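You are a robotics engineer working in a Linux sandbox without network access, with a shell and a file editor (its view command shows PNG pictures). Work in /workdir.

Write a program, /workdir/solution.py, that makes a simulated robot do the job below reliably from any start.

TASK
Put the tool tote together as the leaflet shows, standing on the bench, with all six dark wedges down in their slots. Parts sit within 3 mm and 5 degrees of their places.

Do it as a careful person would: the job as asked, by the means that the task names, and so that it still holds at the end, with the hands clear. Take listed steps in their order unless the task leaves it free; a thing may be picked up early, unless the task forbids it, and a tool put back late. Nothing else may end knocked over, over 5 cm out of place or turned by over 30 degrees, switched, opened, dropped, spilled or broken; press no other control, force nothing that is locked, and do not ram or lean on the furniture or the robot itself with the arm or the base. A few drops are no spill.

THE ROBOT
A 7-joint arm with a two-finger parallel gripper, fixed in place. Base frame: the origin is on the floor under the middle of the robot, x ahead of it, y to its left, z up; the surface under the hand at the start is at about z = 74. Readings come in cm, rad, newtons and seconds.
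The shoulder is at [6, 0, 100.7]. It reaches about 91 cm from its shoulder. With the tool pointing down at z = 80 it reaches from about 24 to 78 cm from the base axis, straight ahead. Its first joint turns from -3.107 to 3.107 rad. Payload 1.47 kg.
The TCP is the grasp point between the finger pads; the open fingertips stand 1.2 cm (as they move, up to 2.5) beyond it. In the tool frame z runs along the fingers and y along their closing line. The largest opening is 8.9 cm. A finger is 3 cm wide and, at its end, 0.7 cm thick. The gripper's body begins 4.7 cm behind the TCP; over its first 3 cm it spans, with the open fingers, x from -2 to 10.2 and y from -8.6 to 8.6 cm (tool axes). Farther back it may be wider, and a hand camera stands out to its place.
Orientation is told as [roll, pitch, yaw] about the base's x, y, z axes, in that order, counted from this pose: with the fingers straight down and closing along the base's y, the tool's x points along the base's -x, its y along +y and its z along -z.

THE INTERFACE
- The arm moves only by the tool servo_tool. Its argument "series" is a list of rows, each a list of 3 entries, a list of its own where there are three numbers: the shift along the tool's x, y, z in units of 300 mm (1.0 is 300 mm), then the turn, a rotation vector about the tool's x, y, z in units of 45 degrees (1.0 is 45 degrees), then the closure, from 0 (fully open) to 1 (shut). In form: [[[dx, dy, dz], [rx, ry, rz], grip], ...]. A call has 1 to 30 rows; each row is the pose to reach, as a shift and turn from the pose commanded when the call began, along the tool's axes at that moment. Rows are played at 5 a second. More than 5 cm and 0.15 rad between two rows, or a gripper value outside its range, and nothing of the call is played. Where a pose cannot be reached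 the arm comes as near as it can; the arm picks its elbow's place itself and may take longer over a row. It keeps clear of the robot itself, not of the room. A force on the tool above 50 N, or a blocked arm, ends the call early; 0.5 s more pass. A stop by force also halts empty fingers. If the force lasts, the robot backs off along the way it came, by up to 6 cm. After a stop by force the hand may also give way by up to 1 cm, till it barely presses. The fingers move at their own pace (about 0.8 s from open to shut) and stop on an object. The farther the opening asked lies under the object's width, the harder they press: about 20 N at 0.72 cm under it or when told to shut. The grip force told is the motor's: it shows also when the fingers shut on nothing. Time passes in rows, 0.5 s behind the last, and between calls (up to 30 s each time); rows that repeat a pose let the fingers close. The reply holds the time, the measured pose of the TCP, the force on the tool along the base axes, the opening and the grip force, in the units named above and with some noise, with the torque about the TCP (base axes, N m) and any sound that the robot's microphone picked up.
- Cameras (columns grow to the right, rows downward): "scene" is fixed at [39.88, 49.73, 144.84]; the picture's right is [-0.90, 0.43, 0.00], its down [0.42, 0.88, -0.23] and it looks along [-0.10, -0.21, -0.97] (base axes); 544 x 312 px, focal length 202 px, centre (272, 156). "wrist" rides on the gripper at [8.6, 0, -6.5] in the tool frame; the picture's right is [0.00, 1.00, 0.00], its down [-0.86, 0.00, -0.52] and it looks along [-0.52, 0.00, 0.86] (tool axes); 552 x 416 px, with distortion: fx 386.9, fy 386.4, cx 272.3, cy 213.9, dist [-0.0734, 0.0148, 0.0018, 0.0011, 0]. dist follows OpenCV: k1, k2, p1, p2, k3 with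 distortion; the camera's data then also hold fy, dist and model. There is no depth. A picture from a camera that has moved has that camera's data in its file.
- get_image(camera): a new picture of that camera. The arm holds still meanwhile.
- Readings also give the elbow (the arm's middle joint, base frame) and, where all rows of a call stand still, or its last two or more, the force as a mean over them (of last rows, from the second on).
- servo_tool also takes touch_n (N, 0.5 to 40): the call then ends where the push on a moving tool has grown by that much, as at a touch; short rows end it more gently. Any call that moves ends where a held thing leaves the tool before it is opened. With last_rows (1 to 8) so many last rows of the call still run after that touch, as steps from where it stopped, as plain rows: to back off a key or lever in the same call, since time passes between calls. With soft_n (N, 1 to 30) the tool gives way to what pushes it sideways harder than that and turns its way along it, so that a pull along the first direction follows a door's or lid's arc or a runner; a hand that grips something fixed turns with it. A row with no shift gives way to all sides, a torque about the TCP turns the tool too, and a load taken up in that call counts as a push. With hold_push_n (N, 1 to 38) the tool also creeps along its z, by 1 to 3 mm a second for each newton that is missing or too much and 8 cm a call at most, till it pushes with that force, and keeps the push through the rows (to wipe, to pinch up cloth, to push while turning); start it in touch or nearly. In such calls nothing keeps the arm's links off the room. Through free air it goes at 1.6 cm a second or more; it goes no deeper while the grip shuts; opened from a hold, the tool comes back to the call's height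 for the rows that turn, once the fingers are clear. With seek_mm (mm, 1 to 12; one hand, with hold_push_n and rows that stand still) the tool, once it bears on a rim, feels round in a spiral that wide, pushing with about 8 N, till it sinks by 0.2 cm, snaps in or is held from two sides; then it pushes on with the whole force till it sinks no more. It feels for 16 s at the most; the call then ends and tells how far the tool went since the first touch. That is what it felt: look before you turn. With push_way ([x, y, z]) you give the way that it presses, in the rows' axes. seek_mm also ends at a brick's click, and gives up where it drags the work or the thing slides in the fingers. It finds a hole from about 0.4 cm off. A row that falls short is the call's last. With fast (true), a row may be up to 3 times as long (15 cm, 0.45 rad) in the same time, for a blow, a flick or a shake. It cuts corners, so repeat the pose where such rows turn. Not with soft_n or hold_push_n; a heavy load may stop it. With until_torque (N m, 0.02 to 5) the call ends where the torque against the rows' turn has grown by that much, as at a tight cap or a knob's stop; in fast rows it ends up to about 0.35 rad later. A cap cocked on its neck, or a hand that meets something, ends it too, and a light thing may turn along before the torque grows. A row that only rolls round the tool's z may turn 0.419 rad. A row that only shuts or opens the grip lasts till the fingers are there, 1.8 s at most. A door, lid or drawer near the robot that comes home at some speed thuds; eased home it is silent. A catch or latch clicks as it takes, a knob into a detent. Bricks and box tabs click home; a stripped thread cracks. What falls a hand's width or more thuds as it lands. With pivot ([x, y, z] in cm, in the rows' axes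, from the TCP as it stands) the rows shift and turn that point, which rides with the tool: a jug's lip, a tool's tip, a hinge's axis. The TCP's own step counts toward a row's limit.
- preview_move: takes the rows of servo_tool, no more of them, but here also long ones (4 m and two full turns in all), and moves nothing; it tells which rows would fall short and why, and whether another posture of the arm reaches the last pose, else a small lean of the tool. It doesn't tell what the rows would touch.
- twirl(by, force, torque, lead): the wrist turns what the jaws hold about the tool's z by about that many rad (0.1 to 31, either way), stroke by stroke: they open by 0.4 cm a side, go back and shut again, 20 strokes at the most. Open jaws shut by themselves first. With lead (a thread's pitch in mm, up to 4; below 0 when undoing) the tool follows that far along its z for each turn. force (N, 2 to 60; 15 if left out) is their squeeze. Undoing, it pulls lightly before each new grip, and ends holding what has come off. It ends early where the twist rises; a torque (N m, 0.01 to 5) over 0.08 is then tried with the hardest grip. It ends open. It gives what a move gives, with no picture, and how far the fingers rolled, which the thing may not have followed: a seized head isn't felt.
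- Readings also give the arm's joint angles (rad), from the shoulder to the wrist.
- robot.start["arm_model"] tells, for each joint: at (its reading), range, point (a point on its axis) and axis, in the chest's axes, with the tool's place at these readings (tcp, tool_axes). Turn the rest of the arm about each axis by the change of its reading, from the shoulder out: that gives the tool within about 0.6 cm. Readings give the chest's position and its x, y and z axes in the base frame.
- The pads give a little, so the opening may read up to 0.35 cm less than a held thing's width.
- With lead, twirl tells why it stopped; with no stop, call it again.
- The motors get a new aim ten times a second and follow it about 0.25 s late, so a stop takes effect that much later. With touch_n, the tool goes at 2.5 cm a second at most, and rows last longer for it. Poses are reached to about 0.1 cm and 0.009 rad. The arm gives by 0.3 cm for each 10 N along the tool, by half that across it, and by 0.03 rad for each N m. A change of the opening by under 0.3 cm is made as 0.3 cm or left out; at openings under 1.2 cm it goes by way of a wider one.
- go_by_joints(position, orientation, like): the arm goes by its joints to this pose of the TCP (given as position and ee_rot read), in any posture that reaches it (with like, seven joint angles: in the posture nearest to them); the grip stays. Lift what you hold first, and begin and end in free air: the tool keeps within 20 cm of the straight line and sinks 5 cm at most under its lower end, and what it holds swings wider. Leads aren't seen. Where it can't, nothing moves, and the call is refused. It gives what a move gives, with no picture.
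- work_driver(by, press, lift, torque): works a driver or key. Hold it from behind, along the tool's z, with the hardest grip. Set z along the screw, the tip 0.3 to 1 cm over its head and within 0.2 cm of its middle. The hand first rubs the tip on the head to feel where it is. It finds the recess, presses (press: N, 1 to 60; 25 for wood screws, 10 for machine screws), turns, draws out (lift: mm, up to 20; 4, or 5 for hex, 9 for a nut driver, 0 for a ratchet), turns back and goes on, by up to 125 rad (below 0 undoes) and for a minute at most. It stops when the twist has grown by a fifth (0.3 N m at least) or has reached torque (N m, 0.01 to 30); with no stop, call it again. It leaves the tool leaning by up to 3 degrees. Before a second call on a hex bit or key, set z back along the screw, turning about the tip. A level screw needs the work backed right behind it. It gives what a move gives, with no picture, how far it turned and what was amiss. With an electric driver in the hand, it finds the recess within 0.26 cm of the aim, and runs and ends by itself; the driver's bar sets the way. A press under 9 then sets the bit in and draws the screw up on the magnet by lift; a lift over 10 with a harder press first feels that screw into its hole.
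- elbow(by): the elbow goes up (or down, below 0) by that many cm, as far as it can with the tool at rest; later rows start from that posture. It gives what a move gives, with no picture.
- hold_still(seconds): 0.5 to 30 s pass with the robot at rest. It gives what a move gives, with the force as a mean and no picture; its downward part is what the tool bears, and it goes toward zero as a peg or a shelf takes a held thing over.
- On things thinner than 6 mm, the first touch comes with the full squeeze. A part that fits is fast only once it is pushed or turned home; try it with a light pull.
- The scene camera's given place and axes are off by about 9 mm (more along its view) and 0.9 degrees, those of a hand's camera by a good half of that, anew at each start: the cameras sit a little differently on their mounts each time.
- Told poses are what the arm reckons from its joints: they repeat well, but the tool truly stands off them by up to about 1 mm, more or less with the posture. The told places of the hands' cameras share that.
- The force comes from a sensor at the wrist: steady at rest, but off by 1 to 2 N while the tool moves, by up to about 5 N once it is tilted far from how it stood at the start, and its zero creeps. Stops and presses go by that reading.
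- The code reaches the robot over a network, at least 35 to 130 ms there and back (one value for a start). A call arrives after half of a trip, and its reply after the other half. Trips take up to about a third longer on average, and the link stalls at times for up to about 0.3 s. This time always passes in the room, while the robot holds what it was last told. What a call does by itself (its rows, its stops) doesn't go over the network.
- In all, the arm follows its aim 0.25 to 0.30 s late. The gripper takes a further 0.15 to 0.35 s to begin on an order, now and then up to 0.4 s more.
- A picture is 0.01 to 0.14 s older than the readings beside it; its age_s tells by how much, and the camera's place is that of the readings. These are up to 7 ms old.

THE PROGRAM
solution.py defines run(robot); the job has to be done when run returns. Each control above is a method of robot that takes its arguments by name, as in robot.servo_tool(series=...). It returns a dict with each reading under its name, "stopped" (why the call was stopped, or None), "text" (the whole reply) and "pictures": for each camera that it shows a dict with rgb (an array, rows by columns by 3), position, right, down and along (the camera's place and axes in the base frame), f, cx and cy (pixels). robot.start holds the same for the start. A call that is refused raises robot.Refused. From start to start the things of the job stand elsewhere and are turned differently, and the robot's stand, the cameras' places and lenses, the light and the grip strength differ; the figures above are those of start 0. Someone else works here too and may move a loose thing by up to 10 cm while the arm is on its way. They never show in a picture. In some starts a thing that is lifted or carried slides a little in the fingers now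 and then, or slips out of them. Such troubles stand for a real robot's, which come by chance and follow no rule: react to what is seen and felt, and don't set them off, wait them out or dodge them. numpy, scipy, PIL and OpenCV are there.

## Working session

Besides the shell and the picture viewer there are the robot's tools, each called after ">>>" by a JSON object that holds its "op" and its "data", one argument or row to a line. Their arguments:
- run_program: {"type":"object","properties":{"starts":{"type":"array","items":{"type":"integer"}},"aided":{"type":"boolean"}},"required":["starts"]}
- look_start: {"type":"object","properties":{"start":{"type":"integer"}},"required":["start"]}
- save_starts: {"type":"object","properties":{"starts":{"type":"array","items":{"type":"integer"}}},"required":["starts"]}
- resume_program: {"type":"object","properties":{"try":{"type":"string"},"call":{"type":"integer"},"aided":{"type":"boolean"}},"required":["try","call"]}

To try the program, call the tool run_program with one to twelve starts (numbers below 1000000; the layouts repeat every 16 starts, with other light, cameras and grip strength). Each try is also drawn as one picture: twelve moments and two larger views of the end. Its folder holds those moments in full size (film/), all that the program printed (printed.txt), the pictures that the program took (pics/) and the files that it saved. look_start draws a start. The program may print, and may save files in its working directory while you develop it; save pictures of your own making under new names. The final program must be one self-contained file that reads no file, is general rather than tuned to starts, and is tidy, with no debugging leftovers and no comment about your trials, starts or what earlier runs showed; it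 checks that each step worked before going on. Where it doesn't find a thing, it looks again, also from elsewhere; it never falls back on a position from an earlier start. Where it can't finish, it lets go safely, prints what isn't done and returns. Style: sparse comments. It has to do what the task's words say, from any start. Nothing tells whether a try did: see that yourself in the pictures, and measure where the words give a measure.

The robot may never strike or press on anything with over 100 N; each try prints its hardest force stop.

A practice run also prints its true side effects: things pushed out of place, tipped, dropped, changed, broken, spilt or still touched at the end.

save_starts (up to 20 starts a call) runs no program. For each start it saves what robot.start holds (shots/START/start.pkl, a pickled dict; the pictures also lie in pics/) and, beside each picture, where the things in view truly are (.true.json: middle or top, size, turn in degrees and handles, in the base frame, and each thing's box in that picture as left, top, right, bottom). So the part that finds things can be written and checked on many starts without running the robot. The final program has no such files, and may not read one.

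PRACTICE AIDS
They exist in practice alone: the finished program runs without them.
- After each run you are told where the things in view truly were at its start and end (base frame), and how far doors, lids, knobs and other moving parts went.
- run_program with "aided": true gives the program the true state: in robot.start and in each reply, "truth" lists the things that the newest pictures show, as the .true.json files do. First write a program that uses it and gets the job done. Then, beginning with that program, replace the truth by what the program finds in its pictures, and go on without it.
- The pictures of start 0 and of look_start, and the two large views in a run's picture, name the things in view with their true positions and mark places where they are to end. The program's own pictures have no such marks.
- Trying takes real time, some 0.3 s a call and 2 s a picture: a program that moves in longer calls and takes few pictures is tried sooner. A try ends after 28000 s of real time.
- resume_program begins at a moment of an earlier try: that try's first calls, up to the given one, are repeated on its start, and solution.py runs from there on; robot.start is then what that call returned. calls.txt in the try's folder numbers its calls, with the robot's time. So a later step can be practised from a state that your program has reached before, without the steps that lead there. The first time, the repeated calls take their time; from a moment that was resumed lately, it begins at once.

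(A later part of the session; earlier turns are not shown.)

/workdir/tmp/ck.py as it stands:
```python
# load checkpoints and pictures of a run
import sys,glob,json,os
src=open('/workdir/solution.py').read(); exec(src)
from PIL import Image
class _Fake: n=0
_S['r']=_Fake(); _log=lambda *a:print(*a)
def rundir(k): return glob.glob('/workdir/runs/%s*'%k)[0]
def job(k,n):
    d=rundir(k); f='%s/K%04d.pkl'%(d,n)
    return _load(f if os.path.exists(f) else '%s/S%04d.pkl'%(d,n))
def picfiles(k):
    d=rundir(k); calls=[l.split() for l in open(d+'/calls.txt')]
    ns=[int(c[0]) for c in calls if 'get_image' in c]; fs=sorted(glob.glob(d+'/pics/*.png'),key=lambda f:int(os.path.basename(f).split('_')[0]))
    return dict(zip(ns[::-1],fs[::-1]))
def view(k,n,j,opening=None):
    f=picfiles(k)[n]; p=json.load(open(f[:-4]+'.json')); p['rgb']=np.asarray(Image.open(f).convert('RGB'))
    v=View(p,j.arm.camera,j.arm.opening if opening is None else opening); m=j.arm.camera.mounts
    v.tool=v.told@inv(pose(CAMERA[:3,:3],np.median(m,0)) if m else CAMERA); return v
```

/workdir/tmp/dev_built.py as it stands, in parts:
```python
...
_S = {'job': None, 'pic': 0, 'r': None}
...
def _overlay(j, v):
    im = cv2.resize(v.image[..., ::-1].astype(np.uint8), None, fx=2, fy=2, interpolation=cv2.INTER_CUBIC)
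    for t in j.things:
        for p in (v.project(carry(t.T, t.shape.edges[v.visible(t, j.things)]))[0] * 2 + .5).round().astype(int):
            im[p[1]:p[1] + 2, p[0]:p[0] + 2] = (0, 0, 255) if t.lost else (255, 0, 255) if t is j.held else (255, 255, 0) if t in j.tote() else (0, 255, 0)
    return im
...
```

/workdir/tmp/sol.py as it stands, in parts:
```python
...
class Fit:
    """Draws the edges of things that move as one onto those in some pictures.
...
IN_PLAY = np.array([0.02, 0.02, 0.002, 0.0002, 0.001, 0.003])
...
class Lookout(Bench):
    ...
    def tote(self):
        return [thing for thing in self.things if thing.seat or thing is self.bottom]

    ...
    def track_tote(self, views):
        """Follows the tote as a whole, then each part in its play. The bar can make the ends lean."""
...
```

```bash
cd /workdir; cat tmp/lg.sh; cat tmp/dev.py | head -150; grep -n "class Fit" -A95 src/20_vision.py
```

```text
#!/bin/bash
# lg.sh run lo hi [width]
sed 's/stopped in row/row/; s/the force on the tool changed by as much as was asked.*/touch/; s/the commanded pose.*//; s/servo_tool //' /workdir/runs/$1*/log.txt | awk -v lo=$2 -v hi=$3 '$1>=lo && $1<=hi' | cut -c1-${4:-175}


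# ======== dev wrapper
import pickle, os, time, traceback
RESUME = None
STOP_AFTER = None
MAX_TROUBLE = 2
#DEVCONF
class _R:
    def __init__(s, robot): s.robot, s.start, s.n, s.Refused = robot, robot.start, 0, robot.Refused
    def __getattr__(s, name):
        f = getattr(s.robot, name)
        def g(**k):
            s.n += 1
            o = f(**k)
            if name != 'get_image' and (o['stopped'] or 'out of reach' in o['text'] or 'sound' in o['text'].lower()):
                _log('  !', name, o['stopped'], [l for l in o['text'].split('\n') if 'reach' in l or 'ound' in l])
            return o
        return g
_LOG = []
_S = {'job': None, 'pic': 0, 'r': None}
def _log(*a):
    with open('log.txt', 'a') as f: f.write('%4d %s\n' % (_S['r'].n, ' '.join(str(x) for x in a).replace('np.float64', '')))
def _r(v, n=2): return np.round(v, n).tolist()
SH = {s.name: s for s in (BOTTOM, END, SIDE, DIVIDER, HANDLE, WEDGE, STAND, LEAFLET)}
class _P(pickle.Pickler):
    def persistent_id(s, o): return o.name if isinstance(o, Shape) else 'robot' if isinstance(o, _R) else None
class _U(pickle.Unpickler):
    def persistent_load(s, i): return _S['r'] if i == 'robot' else SH[i]
    def find_class(s, m, n): return globals()[n] if n in ('Job', 'Arm', 'Thing', 'Seat', 'Camera', 'View', 'Plan', 'Chart') else super().find_class(m, n)
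def _state(o): return {k: v for k, v in o.__dict__.items()}
def _save(name):
    j = _S['job']; d = _state(j); a = _state(j.arm); a['reply'] = {k: v for k, v in a['reply'].items() if k != 'pictures'}
    a['camera'] = _state(a['camera']); d['arm'] = a; d['skyline'] = None
    objs = j.things + [s for st in j.steps for s in st]
    class P(_P):
        def persistent_id(s, o):
            if isinstance(o, (Thing, Seat)): return 'obj%d' % objs.index(o)
            return _P.persistent_id(s, o)
    P(open(name, 'wb')).dump((d, [_state(o) for o in objs]))
def _load(name, n_things=16):
    objs = {}
    class U(_U):
        def persistent_load(s, i):
            if i.startswith('obj'): return objs.setdefault(int(i[3:]), object.__new__(Thing))
            return _U.persistent_load(s, i)
    d, states = U(open(name, 'rb')).load()
    for k, st in enumerate(states):
        o = objs.setdefault(k, object.__new__(Thing)); o.__dict__.update(st)
        if 'gates' in st: o.__class__ = Seat
    j = object.__new__(Job); a = object.__new__(Arm); a.__dict__.update(d['arm']); c = Camera(); c.__dict__.update(a.camera); a.camera = c
    j.__dict__.update(d); j.arm = a
    if not hasattr(j, 'square'):
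        j.set_outline(np.c_[j.outline[:, :2], j.outline[:, 0] * 0 + 74], j.facing(j.bottom.T)[:, 0])
    j.skyline = j.relief(j.things, 7)
    if not hasattr(j, 'bumps'): j.bumps = []
    if not hasattr(j, 'taken_hold'): j.taken_hold = j.hold
    for s, new in zip(sum(j.steps, []), sum(leaflet_steps(), [])):
        for k in 'short', 'rise', 'stance', 'misses': setattr(s, k, getattr(new, k))
    return j
def _overlay(j, v):
    im = cv2.resize(v.image[..., ::-1].astype(np.uint8), None, fx=2, fy=2, interpolation=cv2.INTER_CUBIC)
    for t in j.things:
        for p in (v.project(carry(t.T, t.shape.edges[v.visible(t, j.things)]))[0] * 2 + .5).round().astype(int):
            im[p[1]:p[1] + 2, p[0]:p[0] + 2] = (0, 0, 255) if t.lost else (255, 0, 255) if t is j.held else (255, 255, 0) if t in j.tote() else (0, 255, 0)
    return im
def _wrap(cls, name, before=None, after=None):
    old = getattr(cls, name)
    def f(self, *a, **k):
        if before: before(self, *a, **k)
        o = old(self, *a, **k)
        if after: after(self, o, *a, **k)
        return o
    setattr(cls, name, f)
def _after_look(j, v, **k):
    n = _S['r'].n
    cv2.imwrite('L%04d.jpg' % n, _overlay(j, v), [1, 85]); _save('K%04d.pkl' % n)
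    msg = ''
    if j.held:
        f = Fit([j.held], [v], j.things, IN_HAND / 100, v.tool, (2, 2)); h = j.hold @ _S.get('hold0', np.eye(4))
        msg = 'held %.2f/%d d%s r%s' % (f.score, f.count, _r(h[:3, 3]), _r(rotvec(h), 3))
        s = _S.get('seat')
        if s:
            left = j.depth_left(s, j.held.T); w = j.place_of(s, left); leads = [-14 * s.way + 0.8 * Z] if s.shape is HANDLE else s.leads
            msg += ' left %.2f miss %s rot %s' % (left, _r((carry(j.held.T, leads) - carry(w, leads)) @ j.bottom.T[:3, :3] * 10, 1), _r(rotvec(j.held.T @ inv(w)) @ j.bottom.T[:3, :3], 3))
    s = j.steps[4][0]
    for t in j.loose(HANDLE):
        if t is not j.held and len(j.tote()) > 10 and j.engaged(s, t.T): msg += ' bar left %.2f' % j.depth_left(s, t.T)
    f = Fit(j.tote(), [v], j.things, IN_PLAY / 100, None, (2, 2))
    _log('look', msg, 'tote %.2f/%d' % (f.score, f.count), _r(j.bottom.T[:3, 3]), [_r(rotvec(t.T @ inv(j.bottom.T @ t.seat.T)) @ j.bottom.T[:3, 1], 3) for t in j.tote() if t.shape is END and len(j.tote()) > 10] or '', [t.shape.name for t in j.things if t.lost] or '')
def _before_next(j):
    seats = j.open_seats()
    _S['seat'] = None; _save('S%04d.pkl' % _S['r'].n)
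    done = sum(bool(s.thing) for st in j.steps for s in st)
    _log('== next', seats[0].shape.name, 'done', done, 'clock', j.arm.reply.get('clock'), 'cpu', round(time.process_time()))
    if STOP_AFTER is not None and done >= STOP_AFTER: raise SystemExit
def _before_take(j, p):
    _S['hold0'] = p.G
    _log('take', p.thing.shape.name, _r(p.thing.middle, 1), 'G', _r(p.G[:3, 3]), 'tilt', _r(tilts(p.thing.T @ p.twin @ p.grip)), 'w', p.width, 'goal', _r(p.goal if np.ndim(p.goal) == 0 else p.goal[:3, 3], 1))
_wrap(Lookout, 'look', None, _after_look)
_wrap(Job, 'do_next', _before_next)
def _before_free(j):
    if _S.get('troubles', 0) > MAX_TROUBLE: raise SystemExit
_wrap(Job, 'free_hand', _before_free)
_wrap(Job, 'take', _before_take, lambda j, o, p: _log('  opening', j.arm.opening))
_wrap(Job, 'insert', lambda j, s, u: _S.update(seat=s))
_wrap(Job, 'align', lambda j, s, g: _log('align', g, s.misses))
_wrap(Job, 'creep', lambda j, *a: _S.update(n0=_S['r'].n, F=[]), lambda j, o, *a: _log('  creep', o, 'steps', _S['r'].n - _S['n0'] - 1, 'of', _r(a[1]), 'F', [_r(-f @ a[0], 1) for f, g in _S['F']]))
_wrap(Arm, 'follow', None, lambda a, o, *x, **k: _S.setdefault('F', []).append((a.felt, np.array(a.reply['ft_force']))))
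_wrap(Job, 'check', None, lambda j, o, s, t, *a: _log('check', bool(s.thing), t.lost, _r((inv(j.bottom.T @ s.T) @ t.T)[:3, 3]), _r(rotvec(inv(j.bottom.T @ s.T) @ t.T), 3)))
_wrap(Job, 'push', lambda j, s, b: _log('push', _r(j.depth_left(s, b.T))))
_wrap(Job, 'withdraw', lambda j, *a: _log('withdraw'))
_wrap(Lookout, 'candidates', None, lambda j, o, *a: _log('  cand', [(_r(f.score), int(f.count), _r(carry(f.T, a[0].middle), 1), _r(f.T[2, :3], 1)) for f in sorted(o, key=lambda f: -f.score)[:3]], 'cpu', round(time.process_time())))
_wrap(Job, 'find_tote_from_above', None, lambda j, o: _log('from above', not j.bottom.lost, _r(j.bottom.T[:3, 3])))
_wrap(Job, 'drag', lambda j, t: _log('drag', t.shape.name, _r(t.middle, 1)))
_wrap(Job, 'pass_ledge', lambda j, s: _log('pass_ledge'))
_wrap(Bench, 'low_way', None, lambda j, o, *a: _S.update(low=o))
_wrap(Bench, 'route', lambda j, *a: _S.update(low='-'), lambda j, o, *a: j.held and _log('  route', 'short' if _S['low'] == '-' else 'NONE' if _S['low'] is None else 'low' if (o[0] + o[1])[0] is _S['low'][0] else 'OLD', len(o[0]), len(o[1]), 'top', _r(max(carry(T @ j.hold, j.held.shape.hull)[:, 2].min() for T in o[0] + o[1]) - j.level, 1)))
_wrap(Job, 'press', lambda j, *a: _log('press'))
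_wrap(Job, 'set_down', lambda j, *a: _log('set_down'))
_wrap(Job, 'feed', lambda j, s, l: _log('feed', _r(l)))
_wrap(Arm, 'force', None, lambda a, o: _S.get('seat') and _S['seat'].shape is HANDLE and _log('  force', _r(o @ _S['job'].bottom.T[:3, :3]), _r(np.array(a.reply['wrist_torque']) @ _S['job'].bottom.T[:3, :3])))
_wrap(Job, 'advance', lambda j, s, l: _log('advance', _r(l)))
_wrap(Job, 'inspect', lambda j: _log('inspect'), lambda j, o: _log('  inspected', len(j.tote())))
_wrap(Lookout, 'find_again', lambda j, t, g: _log('find', t.shape.name, _r(t.middle, 1)), lambda j, o, t, g: _log('  found', _r(t.middle, 1), 'up', _r(t.T[2, :3])))
_wrap(Lookout, 'survey', None, lambda j, o: _log('survey', len(j.things), 'level', _r(j.level), 'cam', _r(j.arm.camera.offset[:3, 3]), 'mount', _r(np.median(j.arm.camera.mounts, 0) - CAMERA[:3, 3], 3)))
_oi = Trouble.__init__
Trouble.__init__ = lambda s, m: (_log('TROUBLE', m), _oi(s, m), _S.update(troubles=_S.get('troubles', 0) + (3 if 'not to be seen' in m else 1)))[1]
_run = run
def run(robot):
    r = _S['r'] = _R(robot)
    try:
        if RESUME:
            r.n = int(RESUME[-8:-4]); j = _S['job'] = _load(RESUME); j.assemble(); j.stand_clear()
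        else:
            _wrap(Job, '__init__', None, lambda j, o, rb: _S.update(job=j)); _run(r)
    except SystemExit: pass
    except Exception: _log(traceback.format_exc()); print(traceback.format_exc()[-400:])
    j = _S['job']; print('seated', sum(bool(s.thing) for st in j.steps for s in st), 'cpu', round(time.process_time()))
_wrap(Job, 'thread', lambda j, s, l: (_log('thread'), _S.update(F=[])), lambda j, o, s, l: _log('  threaded', _r(j.depth_left(s, j.held.T)), [_r(f @ j.bottom.T[:3, :3], 1) for f, g in _S['F'][-3:]], [_r(f @ j.way_out(s), 1) for f, g in _S['F']]))
_wrap(Job, 'stir', lambda j, *a: _log('  stir'))
_lw = lengthwise
def lengthwise(thing, fit, views, others):
    o = _lw(thing, fit, views, others); d = (inv(fit.T) @ o.T)[0, 3]
    if abs(d) > 0.3: _log('  lengthwise', _r(d), _r(fit.score), _r(o.score))
    return o
185:class Fit:
186-    """Draws the edges of things that move as one onto those in some pictures.
187-
188-    spread holds what is known beforehand: three shifts and three turns, about the axes of the pose `about`.
189-    """
190-
191-    def __init__(self, things, views, others, spread=ON_BENCH, about=None, spans=(6, 5, 4, 3, 2, 2), move=np.eye(4)):
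192-        about = shift(things[0].T[:3, 3]) if about is None else about
193-        others = [other for other in others if other not in things]
194-        back, stiffness = inv(about), np.diag(np.asarray(spread, float) ** -2)
195-        for step, span in enumerate(spans):
196-            if step in (0, len(spans) - 2):
197-                group = [Thing(thing.shape, move @ thing.T) for thing in things]
198-                seen = [(view, thing, view.visible(moved, others + group))
199-                        for view in views for thing, moved in zip(things, group)]
200-            so_far = back @ move @ about
201-            H, g = stiffness.copy(), -stiffness @ np.r_[so_far[:3, 3], rotvec(so_far)]
202-            support, rims = [np.zeros(0)], [np.zeros(0, bool)]
203-            for view, thing, index in seen:
204-                if len(index) > 3:
205-                    offset, weight, slope, good, rim = view.match(thing.shape, move @ thing.T, index, span)
206-                    slope = slope @ about[:3, :3]
207-                    J = np.c_[slope, np.cross(carry(back @ move @ thing.T, thing.shape.edges[index]), slope)]
208-                    H += J.T @ (J * weight[:, None])
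209-                    g += J.T @ (weight * offset)
210-                    support.append(good)
211-                    rims.append(rim)
212-            change = np.linalg.solve(H, g)
213-            move = rigid(about @ shift(change[:3]) @ spin(change[3:]) @ back @ move)
214-        support, rims = np.concatenate(support), np.concatenate(rims)
215-        self.move, self.T = move, rigid(move @ things[0].T)
216-        self.count, self.total = rims.sum(), support.sum()
217-        self.score = support[rims].sum() / (self.count + 3)
218-        self.merit = self.total * self.score
219-
220-
221-def lengthwise(thing, fit, views, others):
222-    """Long edges fit anywhere along a bar or a side: this moves the fit to where the few edges across do as well."""
223-    shape, others = thing.shape, [other for other in others if other is not thing]
224-    steps, inertia = (75, 10) if shape is HANDLE else (140, 2)
225-
226-    def evidence(offset):
227-        moved, total = Thing(shape, fit.T @ shift(offset * X)), -min(inertia, 12 * abs(offset))
228-        for view in views:
229-            index = view.visible(moved, others)
230-            if len(index):
231-                *_, support, rim = view.match(shape, moved.T, index, 2)
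232-                across = np.abs(shape.along[index, 0]) < 0.5
233-                total += (support[across] - 0.3).sum() + 0.3 * (support[rim & ~across] - 0.45).sum()
234-        return total
235-
236-    if fit.count < 20 or (evidence(0) > 40 * len(views) if shape is HANDLE else fit.score > 0.8):
237-        return fit
238-    offset = max(np.arange(-steps, steps + 1) * 0.06, key=evidence)
239-    moved = Thing(shape, fit.T @ shift(offset * X))
240-    return Fit([moved], views, others, ANYHOW / 10, spans=(3, 2, 2)) if offset else fit
241-
242-
243-def bench_colour(colours):
244-    """The commonest warm colour among these."""
245-    colours = colours[(colours[:, 0] > -0.05) & (colours[:, 1] > 0.02)]
246-    colours = colours[::max(1, len(colours) // 1500)] / [0.015, 0.02, 0.25]
247-    near = norm(colours[:, None] - colours) < 1.5
248-    return np.float32(np.median(colours[near[near.sum(1).argmax()]], 0) * [0.015, 0.02, 0.25])
249-
250-
251-def calibrate(camera, things, views, spans):
252-    """Fits the camera's offset together with the things' places. Returns how far the bench's height moved."""
253-    rise = 0.0
254-    for span in spans:
255-        n = 7 + 3 * len(things)
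256-        H, g = np.diag(np.r_[[4.0] * 3, [1e4] * 3, 4.0, np.ones(n - 7)]), np.zeros(n)
257-        for view, (k, thing) in itertools.product(views, enumerate(things)):
258-            index = view.visible(thing, things)
259-            if len(index) < 10:
260-                continue
261-            offset, weight, slope, _, _ = view.match(thing.shape, thing.T, index, span)
262-            points = carry(thing.T, thing.shape.edges[index])
263-            local = slope @ view.T[:3, :3]
264-            J = np.zeros((len(index), n))
265-            J[:, :7] = np.c_[-local, -np.cross(carry(inv(view.T), points), local), slope[:, 2]]
266-            J[:, 7 + 3 * k:10 + 3 * k] = np.c_[slope[:, :2], np.cross(points - thing.T[:3, 3], slope)[:, 2]]
267-            H += J.T @ (J * weight[:, None])
268-            g += J.T @ (weight * offset)
269-        change = np.linalg.solve(H, g)
270-        camera.offset = camera.offset @ shift(change[:3]) @ spin(change[3:6])
271-        for thing, (x, y, turn) in zip(things, change[7:].reshape(-1, 3)):
272-            thing.T = shift(x, y, change[6]) @ spin_about(thing.T[:3, 3], turn * Z) @ thing.T
273-        rise += change[6]
274-    return rise
275-
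276-
277-def floor_grid(low, high, cell):
278-    return np.stack(np.meshgrid(*(np.arange(a, b, cell) for a, b in zip(low, high))), -1)
279-
280-
```

```bash
cd /workdir; cat > tmp/reopen.py <<'E'
import glob,re
for f in sorted(glob.glob('/workdir/runs/0[34]*/log.txt')):
    L=open(f).read().split('\n'); ctx=None
    for i,l in enumerate(L):
        w=l.split()
        if len(w)<2: continue
        if w[1] in('inspect','found'): ctx=w[1]
        elif w[1]=='check' and ctx:
            if w[2]=='False':
                nxt=next((x for x in L[i:] if '== next' in x),'')
                print(f.split('/')[3],ctx,l[:90],'|',' '.join(nxt.split()[2:6]))
        elif w[1] not in ('lengthwise','cand'): ctx=None
E
python3 tmp/reopen.py | cut -c1-200 | tail -60
```

```text
031_start270 found  846 check False False [-0.23, 0.02, -0.0] [0.0, -0.0, -0.001] | next wedge done 12
040_start281 found  733 check False False [-0.12, -0.02, -0.0] [-0.0, 0.0, 0.0] | next wedge done 11
041_start299 inspect 1091 check False False [-0.11, -0.04, -0.0] [-0.0, -0.0, 0.001] | next handle bar done
045_start304 found  807 check False False [-0.57, -0.02, 0.0] [-0.0, -0.0, -0.001] | next wedge done 11
048_start332 inspect  788 check False False [0.01, -0.13, 0.52] [-0.0, -0.0, 0.006] | next divider done 11
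048_start332 inspect  788 check False False [-0.0, 0.14, 0.42] [-0.0, -0.0, 0.007] | next divider done 11
048_start334 found  799 check False False [0.26, 0.03, -0.0] [-0.0, -0.0, -0.001] | next wedge done 12
048_start335 found  933 check False False [1.05, -0.0, 0.0] [-0.0, -0.0, 0.001] | next wedge done 10
048_start335 found  933 check False True [0.0, -0.0, -0.01] [0.0, 0.0, -0.0] | next wedge done 10
048_start335 inspect  973 check False False [0.79, -0.13, -0.03] [-0.029, 0.041, -0.023] | next wedge done 9
```

```bash
cd /workdir; cat > tmp/t332.py <<'E'
exec(open('/workdir/tmp/ck.py').read())
j=job('048_start332',774); _S['job']=j
pf=picfiles('048_start332'); ns=[n for n in pf if 774<n<=788]; ns.sort(); print(ns)
views=[view('048_start332',n,j) for n in ns]
j.track_tote(views); print(j.tote_seen,len(j.tote()))
for t in j.tote():
    f=Fit([t],views,j.things,IN_PLAY,spans=(2,2)); print(t.shape.name,round(f.score,2),f.count,round(f.merit,1))
ims=[_overlay(j,v) for v in views]
im=np.vstack([np.hstack(ims[:2]),np.hstack(ims[2:4])]); cv2.imwrite('/workdir/tmp/v.png',cv2.resize(im,None,fx=0.8,fy=0.8,interpolation=cv2.INTER_AREA))
E
export OMP_NUM_THREADS=1; python3 tmp/t332.py
```

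```text
[777, 781, 784, 788]
True 13
bottom 0.58 91 80.4
end 0.79 330 434.9
end 0.8 332 448.1
side 0.84 195 306.9
side 0.72 173 182.5
handle bar 0.77 205 398.0
divider 0.28 76 6.8
divider 0.35 74 11.9
wedge 0.09 7 0.6
wedge 0.42 12 6.8
wedge 0.37 71 18.2
wedge 0.34 7 3.4
wedge 0.34 14 4.4
```

View /workdir/tmp/v.png

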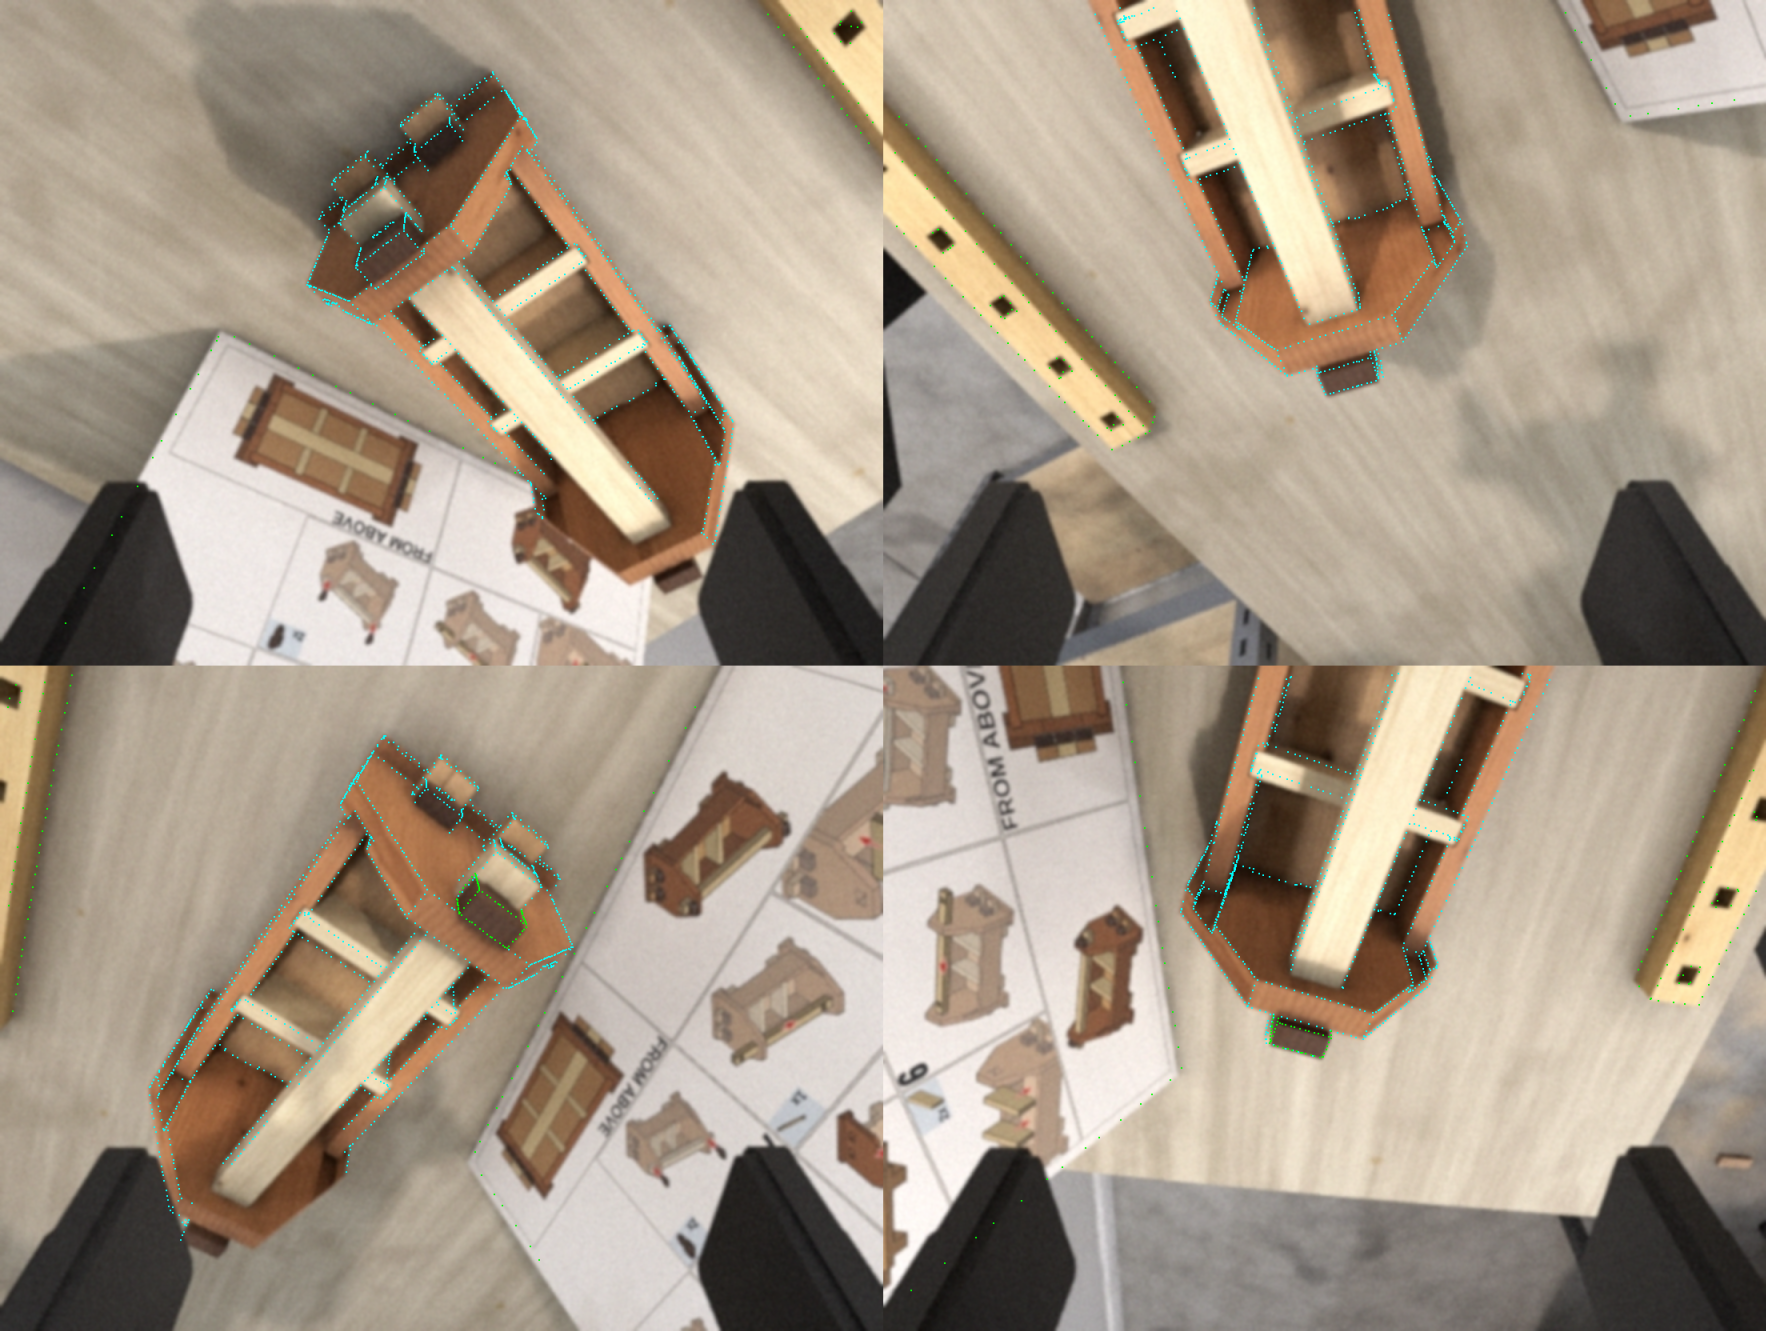

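```bash
cd /workdir; bash tmp/lg.sh 048_start335 845 935 170
```

```text
 847 look held 0.78/90 d[-0.05, 0.01, 0.04] r[-0.0, 0.003, -0.0] tote 0.76/25 [46.49, 37.77, 73.97] [-0.0, -0.0] 
 847   opening 2.42
 847 set_down
 847   route low 25 4 top 2.5
 851 look held 0.86/84 d[-0.26, 0.01, 0.24] r[-0.0, 0.004, -0.0] tote 0.00/0 [46.49, 37.77, 73.97] [0.0, 0.0] 
 852   ! row 6: the arm was blocked (forearm on something outside); 
 879   creep True steps 25 of 2.5 F [-0.2, -0.3, -0.3, -0.3, -0.4, -0.4, -0.4, -0.4, -0.4, -0.4, -0.3, -0.3, -0.4, -0.3, -0.2, -0.2, -0.2, -0.2, -0.3, -0.3, -0.3, -0.2, -
 882 look  tote 0.00/0 [46.49, 37.77, 73.97] [0.0, 0.0] 
 882 == next wedge done 12 clock 1675.3 cpu 183
 882 take wedge [8.1, 49.3, 76.1] G [1.2, 0.0, 4.35] tilt 0.0 w 2.4 goal 0.7
 886 look  tote 0.00/0 [46.49, 37.77, 73.97] [0.0, 0.0] 
 889 look held 0.76/133 d[-0.02, 0.02, 0.05] r[0.002, 0.001, -0.001] tote 0.00/0 [46.49, 37.77, 73.97] [0.0, -0.0] 
 889   opening 2.42
 889   route low 86 1 top 17.4
 895 look held 0.75/138 d[-0.07, 0.01, 0.04] r[0.002, 0.001, 0.0] left 4.50 miss [[-20.8, 4.3, 0.0]] rot [-0.006, -0.006, -0.016] tote 0.10/348 [46.49, 37.77, 73.97] [-0.
 895 TROUBLE the tote has moved
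 896 look held 0.77/138 d[-0.06, 0.01, 0.05] r[0.002, 0.001, 0.0] left 4.48 miss [[-20.8, 4.6, 0.0]] rot [-0.006, -0.006, -0.016] tote 0.10/350 [46.49, 37.77, 73.97] [-0.
 898 look held 0.78/138 d[-0.03, 0.02, 0.05] r[0.003, 0.0, -0.0] left 16.41 miss [[-21.4, 5.1, 0.0]] rot [-0.005, -0.005, -0.015] tote 0.17/227 [46.49, 37.77, 73.97] [-0.
 898 from above False [46.49, 37.77, 73.97]
 898 set_down
 898   route low 23 9 top 28.1
 902 look held 0.84/131 d[-0.06, 0.01, 0.05] r[0.002, 0.001, 0.0] left -10.45 miss [[-102.7, 18.3, 0.0]] rot [-0.006, -0.005, 0.465] tote 0.00/0 [46.49, 37.77, 73.97] [0.
 910   creep False steps 6 of 2.5 F [0.6, 0.6, 0.6, 0.6, 0.5, 1.1, 3.0]
 913 look  tote 0.08/32 [46.49, 37.77, 73.97] [0.0, 0.0] ['bottom']
 913 == next wedge done 12 clock 1747.5 cpu 188
 913 find bottom [46.5, 37.8, 76.0]
 924   cand [(0.61, 2036, [49.8, 37.7, 76.0], [-0.0, 0.0, 1.0]), (0.15, 1476, [53.9, 32.5, 76.0], [-0.0, -0.0, 1.0]), (0.1, 1629, [53.4, 40.6, 76.0], [0.0, 0.0, 1.0])] cp
 926   cand [(0.64, 2665, [49.8, 37.7, 75.9], [-0.0, 0.0, 1.0]), (0.09, 2159, [53.5, 40.7, 76.0], [0.0, -0.0, 1.0]), (0.09, 1813, [54.2, 30.8, 76.0], [0.0, 0.0, 1.0])] cp
 930   cand [(0.63, 3284, [49.9, 37.7, 75.9], [0.0, 0.0, 1.0]), (0.12, 2562, [54.4, 31.7, 76.0], [-0.0, -0.0, 1.0]), (0.07, 2530, [55.9, 39.3, 76.0], [0.0, -0.0, 1.0])] c
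 933   cand [(0.65, 3979, [49.9, 37.7, 75.9], [0.0, 0.0, 1.0]), (0.1, 2966, [56.5, 30.6, 76.0], [0.0, 0.0, 1.0]), (0.07, 3425, [51.1, 33.6, 76.0], [0.0, 0.0, 1.0])] cpu 2
 933   found [49.9, 37.7, 75.9] up [0.0, 0.0, 1.0]
 933   lengthwise 1.08 0.78 0.84
 933   lengthwise 1.13 0.52 0.55
 933   lengthwise -1.73 0.45 0.47
 933   lengthwise 1.25 0.79 0.84
 933 check False False [1.05, -0.0, 0.0] [-0.0, -0.0, 0.001]
 933 check True False [-0.0, -0.0, 0.0] [0.0, 0.0, -0.0]
 933 check False True [0.0, -0.0, -0.01] [0.0, 0.0, -0.0]
 933 find wedge [40.4, 45.7, 77.8]
```

```bash
cd /workdir; awk '$1>=866 && $1<=892' runs/048_start335/calls.txt | cut -c1-200; cat src/40_bench.py
```

```text
866 1652.9 s servo_tool
867 1654.3 s servo_tool
868 1655.8 s servo_tool
869 1657.2 s servo_tool
870 1658.7 s servo_tool
871 1660.1 s servo_tool
872 1661.6 s servo_tool
873 1663.0 s servo_tool
874 1664.5 s servo_tool
875 1665.9 s servo_tool
876 1667.4 s servo_tool
877 1668.8 s servo_tool
878 1670.3 s servo_tool
879 1671.8 s servo_tool
880 1673.4 s servo_tool
881 1675.3 s servo_tool
882 1675.4 s get_image
883 1681.4 s servo_tool
884 1683.1 s servo_tool
885 1683.9 s servo_tool
886 1684.0 s get_image
887 1687.4 s servo_tool
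888 1689.3 s servo_tool
889 1689.4 s get_image
890 1691.5 s servo_tool
891 1697.3 s servo_tool
892 1702.9 s servo_tool

# ---------------------------------------------------------------- the bench

class Chart:
    """A figure for each spot of the ground round the robot."""
    CELL, LOW = 0.5, -130
    SPOTS = floor_grid((LOW, LOW), (-LOW, -LOW), CELL)

    def __init__(self, values):
        self.values = values

    @classmethod
    def cells(cls, points):
        return np.clip(((points[..., :2] - cls.LOW) / cls.CELL + 0.5).astype(int), 0, len(cls.SPOTS) - 1)

    @classmethod
    def covered(cls, outlines):
        image = np.zeros(cls.SPOTS.shape[:2], np.uint8)
        for points in outlines:
            cv2.fillConvexPoly(image, cv2.convexHull(cls.cells(points).astype(np.int32)), 1)
        return image

    @classmethod
    def distances(cls, covered):
        return cls(cv2.distanceTransform(1 - covered, cv2.DIST_L2, 5) * cls.CELL)

    def __call__(self, points):
        cells = self.cells(points)
        return self.values[cells[..., 1], cells[..., 0]]


def cheapest_way(rates, places, first, last):
    """The cheapest chain of neighbouring cells in a grid, given each cell's place and its cost per cm."""
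    cells, edges = np.arange(rates.size).reshape(rates.shape), []
    rates, places = rates.ravel(), places.reshape(rates.size, -1)
    for step in list(itertools.product((-1, 0, 1), repeat=3))[:13]:
        a, b = (cells[tuple(slice(max(0, k), n + min(0, k)) for k, n in zip(way, cells.shape))].ravel()
                for way in (step, np.negative(step)))
        off = places[a] - places[b]
        costs = (norm(off[:, :-1]) + np.abs(off[:, -1]) + 0.01) * (rates[a] + rates[b])
        edges.append(np.c_[costs, a, b][costs < np.inf])
    costs, a, b = np.concatenate(edges).T
    graph = coo_matrix((costs, (a.astype(int), b.astype(int))), (rates.size,) * 2)
    towards, chain = csgraph.dijkstra(graph, False, cells[last], True)[1], [cells[first]]
    while towards[chain[-1]] >= 0:
        chain.append(towards[chain[-1]])
    return [np.unravel_index(cell, cells.shape) for cell in chain] if chain[-1] == cells[last] else None


class Bench:
    """Knows what stands where, and how to get about and look without touching it."""

    def __init__(self, robot):
        self.arm = Arm(robot)
        self.things, self.level, self.floor = [], 74.0, 0.0
        self.bottom = self.outline = self.square = self.ahead = self.visited = self.fence = None
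        self.held = self.hold = self.first_hold = self.width = None
        self.dice, self.unrest = np.random.default_rng(0), 0.0  # unrest grows while things go wrong

    def of(self, shape):
        return [thing for thing in self.things if thing.shape is shape]

    def set_outline(self, points, ahead):
        """The bench reaches at least as far as these points; the key stand lies along its edge."""
        self.square = spin(heading(self.of(STAND)[0].T[:, 0]) * Z) if self.of(STAND) else np.eye(4)
        local = carry(inv(self.square), points)
        rectangle = carry(self.square, box(*np.c_[local.min(0), local.max(0)].ravel()))
        self.outline = rectangle if self.of(STAND) else points
        self.ahead, self.visited = ahead[:2], self.arm.shoulder[None, :2]
        self.widen_fence(points)

    def widen_fence(self, points):
        """The hand keeps off the rack on the right and the wall behind, by staying near where things have stood."""
        left, rays = self.ahead[::-1] * [-1, 1], unit(points - self.arm.shoulder)[:, :2]
        k = np.arctan2(rays @ left, rays @ self.ahead).argmin()
        self.visited = np.r_[self.visited, points[:, :2], points[:, :2] + 20 * left, [points[k, :2] + 18 * rays[k]]]
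        self.fence = ConvexHull(self.visited).equations

    def beyond_fence(self, points):
        return (points[..., :2] @ self.fence[:, :2].T + self.fence[:, 2]).max(-1)

    def room(self, T, opening, most=2.0, floor=0.0):
        """The least gap round the hand at T and what it holds."""
        points = carry(T, np.concatenate([solid.hull for solid in hand(opening)]))
        least = min(points[:, 2].min() - self.level - floor, 11.5 - self.beyond_fence(points).max(), most)
        if self.held:
            least = min(least, carry(T @ self.hold, self.held.shape.hull)[:, 2].min() - self.level + 0.6)
        for thing in self.things:
            if thing is not self.held:
                there = inv(T) @ thing.T
                least = min(least, hand_gap(thing.shape, there, opening, most))
                if self.held:
                    least = min(least, self.held.shape.gap(thing.shape, inv(self.hold) @ there, most))
        return least

    def relief(self, things, margin):
        """How high a point has to be to clear these things by a margin; beyond the fence no height will do."""
        heights = np.zeros(Chart.SPOTS.shape[:2], np.float32)
        for skin in (thing.skin for thing in things):
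            np.maximum.at(heights, tuple(Chart.cells(skin).T[::-1]), skin[:, 2] + margin)
        size = 2 * round(margin / Chart.CELL) + 1
        heights = cv2.dilate(heights, cv2.getStructuringElement(cv2.MORPH_ELLIPSE, (size, size)))
        return Chart(np.where(Chart.distances(Chart.covered([self.visited])).values < 10, heights, 999))

    def low_way(self, goal, opening, headway):
        """Poses that carry what is held low over the bare bench, and round things or this high over them; or None.

        The way is sought over the tool's turn, and its distance and bearing from the robot.
        """
        arm, others = self.arm, [thing for thing in self.things if thing is not self.held]
        centre, ends = arm.shoulder * [1, 1, 0], np.array([arm.T, goal])
        stages = arm.forward(np.linspace(*arm.solve(ends)[0], 120))[0]
        stages[[0, -1]] = ends
        stages = np.array([pose((spin(-heading(T[:3, 3] - centre) * Z) @ T)[:3, :3]) for T in stages])
        turned = np.cumsum([0] + [norm(rotvec(inv(A) @ B)) + 1e-6 for A, B in zip(stages, stages[1:])])
        picked = np.searchsorted(turned, np.linspace(0, turned[-1], int(turned[-1] / 0.17) + 2))
        end_radii, end_bearings = norm((ends[:, :3, 3] - centre)[:, :2]), heading((ends[:, :3, 3] - centre).T)
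        radii, levels = np.union1d(np.arange(22, 80, 2), end_radii), self.level + np.arange(3, 46, 3.0)
        bearings = np.union1d(np.arange(end_bearings.min() - 0.4, end_bearings.max() + 0.4, 0.04), end_bearings)
        turns = np.array([spin(bearing * Z) for bearing in bearings])
        spots = centre + radii[:, None, None] * turns[:, :3, 0]
        reliefs = {margin: self.relief(others, margin) for margin in (1.0, 2.5)}
        nearness = 1 - Chart.distances(Chart.covered(thing.corners for thing in others)).values / 6
        beyond = Chart.distances(Chart.covered([self.outline])).values / 4
        harm = Chart(4 * nearness.clip(0) + 10 * beyond.clip(None, 1))
        rates, places = [], []
        for stage, angle in zip(stages[picked], turned[picked]):
            thing = underside(carry(stage @ self.hold, self.held.shape.skin), 1.5)
            points = np.r_[thing, underside(carry(stage, hand_skin(round(opening, 1))), 1.5)]
            points, sag = spots[:, :, None] + points @ turns[:, :3, :3].transpose(0, 2, 1), -thing[:, 2].min()
            at_end = np.any([(norm((spots - T[:3, 3])[..., :2]) < 5) & (abs(angle - own) < 0.1)
                             for T, own in zip(ends, turned[[0, -1]])], 0)
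            carried = np.arange(points.shape[2]) < len(thing)
            z = np.where(at_end, *((relief(points) - points[..., 2] + carried * max(0, headway - margin)).max(2)
                                   for margin, relief in reliefs.items()))
            z = z.clip(self.level + 2 - points[0, 0, :, 2].min())
            reached = arm.solve([shift(centre + r * X + level * Z) @ stage for r in radii for level in levels])[1]
            reached = reached.reshape(len(radii), 1, -1)
            options = np.where(reached & (levels > z[..., None] - 1.5), levels, np.inf).min(2)
            z = np.where(options < z + 1.5, z, options)
            drop = z - sag - self.level
            rates.append(1 + 0.3 * drop + (0.01 + harm(points[:, :, carried]).max(2)) * (1 + drop / 10))
            places.append(np.dstack([np.full(z.shape, 11 * angle), spots[..., :2], z.clip(None, 999)]))
        places = np.array(places)
        first, last = zip((0, -1), np.searchsorted(radii, end_radii), np.searchsorted(bearings, end_bearings))
        chain = cheapest_way(np.array(rates), places, first, last)
        if chain is None:
            return None
        stops, way = [shift(places[cell][1:]) @ turns[cell[2]] @ stages[picked[cell[0]]] for cell in chain], [arm.T]
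        for A, B in zip([arm.T] + stops, stops + [goal]):
            top = max(A[2, 3], B[2, 3])
            for T in shift((top - A[2, 3]) * Z) @ A, shift((top - B[2, 3]) * Z) @ B, B:
                way += line(way[-1], T, 0.25, 0.02) if np.abs(T - way[-1]).max() > 0.01 else []
        way = way[::5] + [goal]
        way[1:-1] = [blend(B, blend(A, C, 0.5), 0.5) for A, B, C in zip(way, way[1:], way[2:])]
        return way[1:]

    def raised(self, T, z, opening, tight):
        """A pose about over T at this height with a clear way between the two, and its joint angles."""
        inward, rise = unit((self.arm.shoulder - T[:3, 3]) * [1, 1, 0]), max(0, z - T[2, 3])
        back = -T[:3, 2] * [1, 1, 0] * min(rise, 8) / max(0.5, -T[2, 2])
        for lean in 0, back, 5 * np.cross(Z, inward), 5 * np.cross(inward, Z):
            options = np.array([shift(k * inward + lean + rise * Z) @ T for k in (0, 1, 2, 4, 7, 11, 16, -5, -10)])
            q, reached = self.arm.solve(options)
            top = options[reached.argmax()]
            if reached.any() and all(self.room(P, opening, 0.7) > tight for P in line(T, top, 1.5)):
                return top, q[reached.argmax()]

    def route(self, goal, opening):
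        """The lowest clear way, in two parts: up and across by the joints, then down."""
        here = self.arm.T
        tight = min(self.room(here, opening), max(self.room(goal, opening), -0.1), 0.7) - 0.15
        off = goal[:3, 3] - here[:3, 3]
        if (norm(off) < 5 or norm(off[:2]) < 2) and norm(rotvec(inv(here) @ goal)) < 0.3:
            if all(self.room(T, opening, 0.7) > tight for T in line(here, goal)):
                return [], line(here, goal)
        for headway in (2.5 if self.held.shape is WEDGE else 4.0, 1.0) if self.held else ():
            way = self.low_way(goal, opening, headway)
            if way and self.arm.solve(way)[1].all() and all(self.room(T, opening, 0.7) > tight for T in way):
                down = 1 + sum(1 for _ in itertools.takewhile(lambda T: norm((T - goal)[:2, 3]) < 0.3, way[-2::-1]))
                return way[:-down], way[-down:]
        for start in self.ways_out(opening, tight):
            for z in min(here[2, 3], goal[2, 3]) + np.array([0, 1.5, 3, 5, 7, 10, 13, 16, 20, 24, 29, 35]):
                tops = self.raised(start, z, opening, tight), self.raised(goal, z, opening, tight)
                if None in tops:
                    continue
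                (A, qa), (B, qb) = tops
                across = self.arm.between(qa, qb)[1:-1] + [B]
                if all(self.room(T, opening, 1.3, self.floor) > 1.2 for T in across[::-1]):
                    out = [] if start is here else line(here, start, 0.5)
                    return out + line(start, A, 1.5) + [A] + across + [B], line(B, goal, 1.5)
        raise Trouble('no clear way')

    def ways_out(self, opening, tight):
        """Where the hand may begin to rise: where it is, or after a small step out from under something."""
        here = self.arm.T
        yield here
        steps = [size * np.r_[np.cos(turn), np.sin(turn), 0.1]
                 for size in (1.5, 4, 8) for turn in np.arange(8) * np.pi / 4]
        starts = (shift(step) @ here for step in [-4 * here[:3, 2], *steps])
        yield from itertools.islice((
            start for start in starts if self.arm.solve(start)[1][0]
            and all(self.room(T, opening, 0.7) > tight for T in line(here, start, 0.5))
            and self.raised(start, self.level + 24, opening, tight)), 2)

    def go(self, poses, opening=None, **options):
        """Follows the poses, minding that what is held stays in the fingers."""
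        done = self.arm.follow(poses, opening, **options)
        if self.held:
            self.held.T = self.arm.T @ self.hold
            if not done:
                self.arm.force()
            if self.arm.opening < self.width - 0.55:
                thing, self.held = self.held, None
                thing.T = self.arm.measured @ self.hold
                thing.T, thing.lost = shift((self.level - thing.corners[:, 2].min()) * Z) @ thing.T, True
                self.arm.move(shift(3 * Z) @ self.arm.T, touch_n=8)
                raise Trouble(f'the {thing.shape.name} slipped out')
        return done

    def travel(self, goal, opening=None, descend=True):
        arm = self.arm
        if not self.held and abs(arm.joints[2]) > 0.35 and self.room(arm.T, arm.opening, 4) > 3.5:
            with contextlib.suppress(arm.robot.Refused):
                arm.by_joints(arm.T)
        across, down = self.route(goal, max(arm.opening, opening or 0))
        if self.floor:
            across, down = across + down, []
        here = arm.T
        lift = list(itertools.takewhile(lambda T: norm((T - here)[:3, 3]) < 3, across)) if self.held else []
        if not self.go(lift, touch_n=10):
            self.go(line(arm.T, here, 0.5))
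            raise Trouble(f'the {self.held.shape.name} is caught')
        if not self.go(across[len(lift):], opening) or not self.go(down if descend else [], opening, touch_n=12):
            self.go(line(arm.T, shift(2 * Z) @ arm.T))
            raise Trouble('stopped on the way')
        if norm((arm.measured - arm.T)[:3, 3]) > 0.2:
            arm.T = arm.measured

    def rise(self, z):
        """Goes about straight up to this height, if the way is clear."""
        T, opening = self.arm.T, self.arm.opening
        raised = self.raised(T, z, opening, min(self.room(T, opening), 0.7) - 0.15)
        if raised:
            self.go(line(T, raised[0], 1.5), touch_n=12)

    def viewpoint(self, target, distance, azimuth, slant=0.55):
        """A free tool pose from which the camera looks at the target, about as asked."""
        asked = np.array(list(itertools.product(np.arange(-7, 9) * np.pi / 8, (0.1, 0.32, 0.55, 0.8), (1, 1.2, 1.5))))
        asked = asked[np.argsort(np.abs(asked[:, 0]) + 2 * np.abs(asked[:, 1] - slant) + 2 * asked[:, 2])]
        poses = np.array([shift(target) @ spin((azimuth + turn) * Z) @ DOWN @ spin((tilt - 0.544) * -Y)
                          @ pose(CAMERA[:3, :3]) @ shift(0, 0, -distance * far) @ inv(CAMERA)
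                          for turn, tilt, far in asked])
        for T in poses[self.arm.solve(poses)[1]]:
            eye = (T @ CAMERA)[:3, 3]
            spots = target + np.outer(np.linspace(0.2, 1, 40), eye - target)
            if self.room(T, FULL, 2, self.floor) > 1.5 and all(
                    t.lost or t is self.held or t.shape.distance(carry(inv(t.T), spots)).min() > 0.3
                    for t in self.things):
                return T

    def view(self, target, distance, azimuth, slant=0.55):
        T = self.viewpoint(np.asarray(target, float), distance, azimuth, slant)
        if T is None:
            return []
        self.travel(T, FULL)
        return [self.arm.picture()]
```

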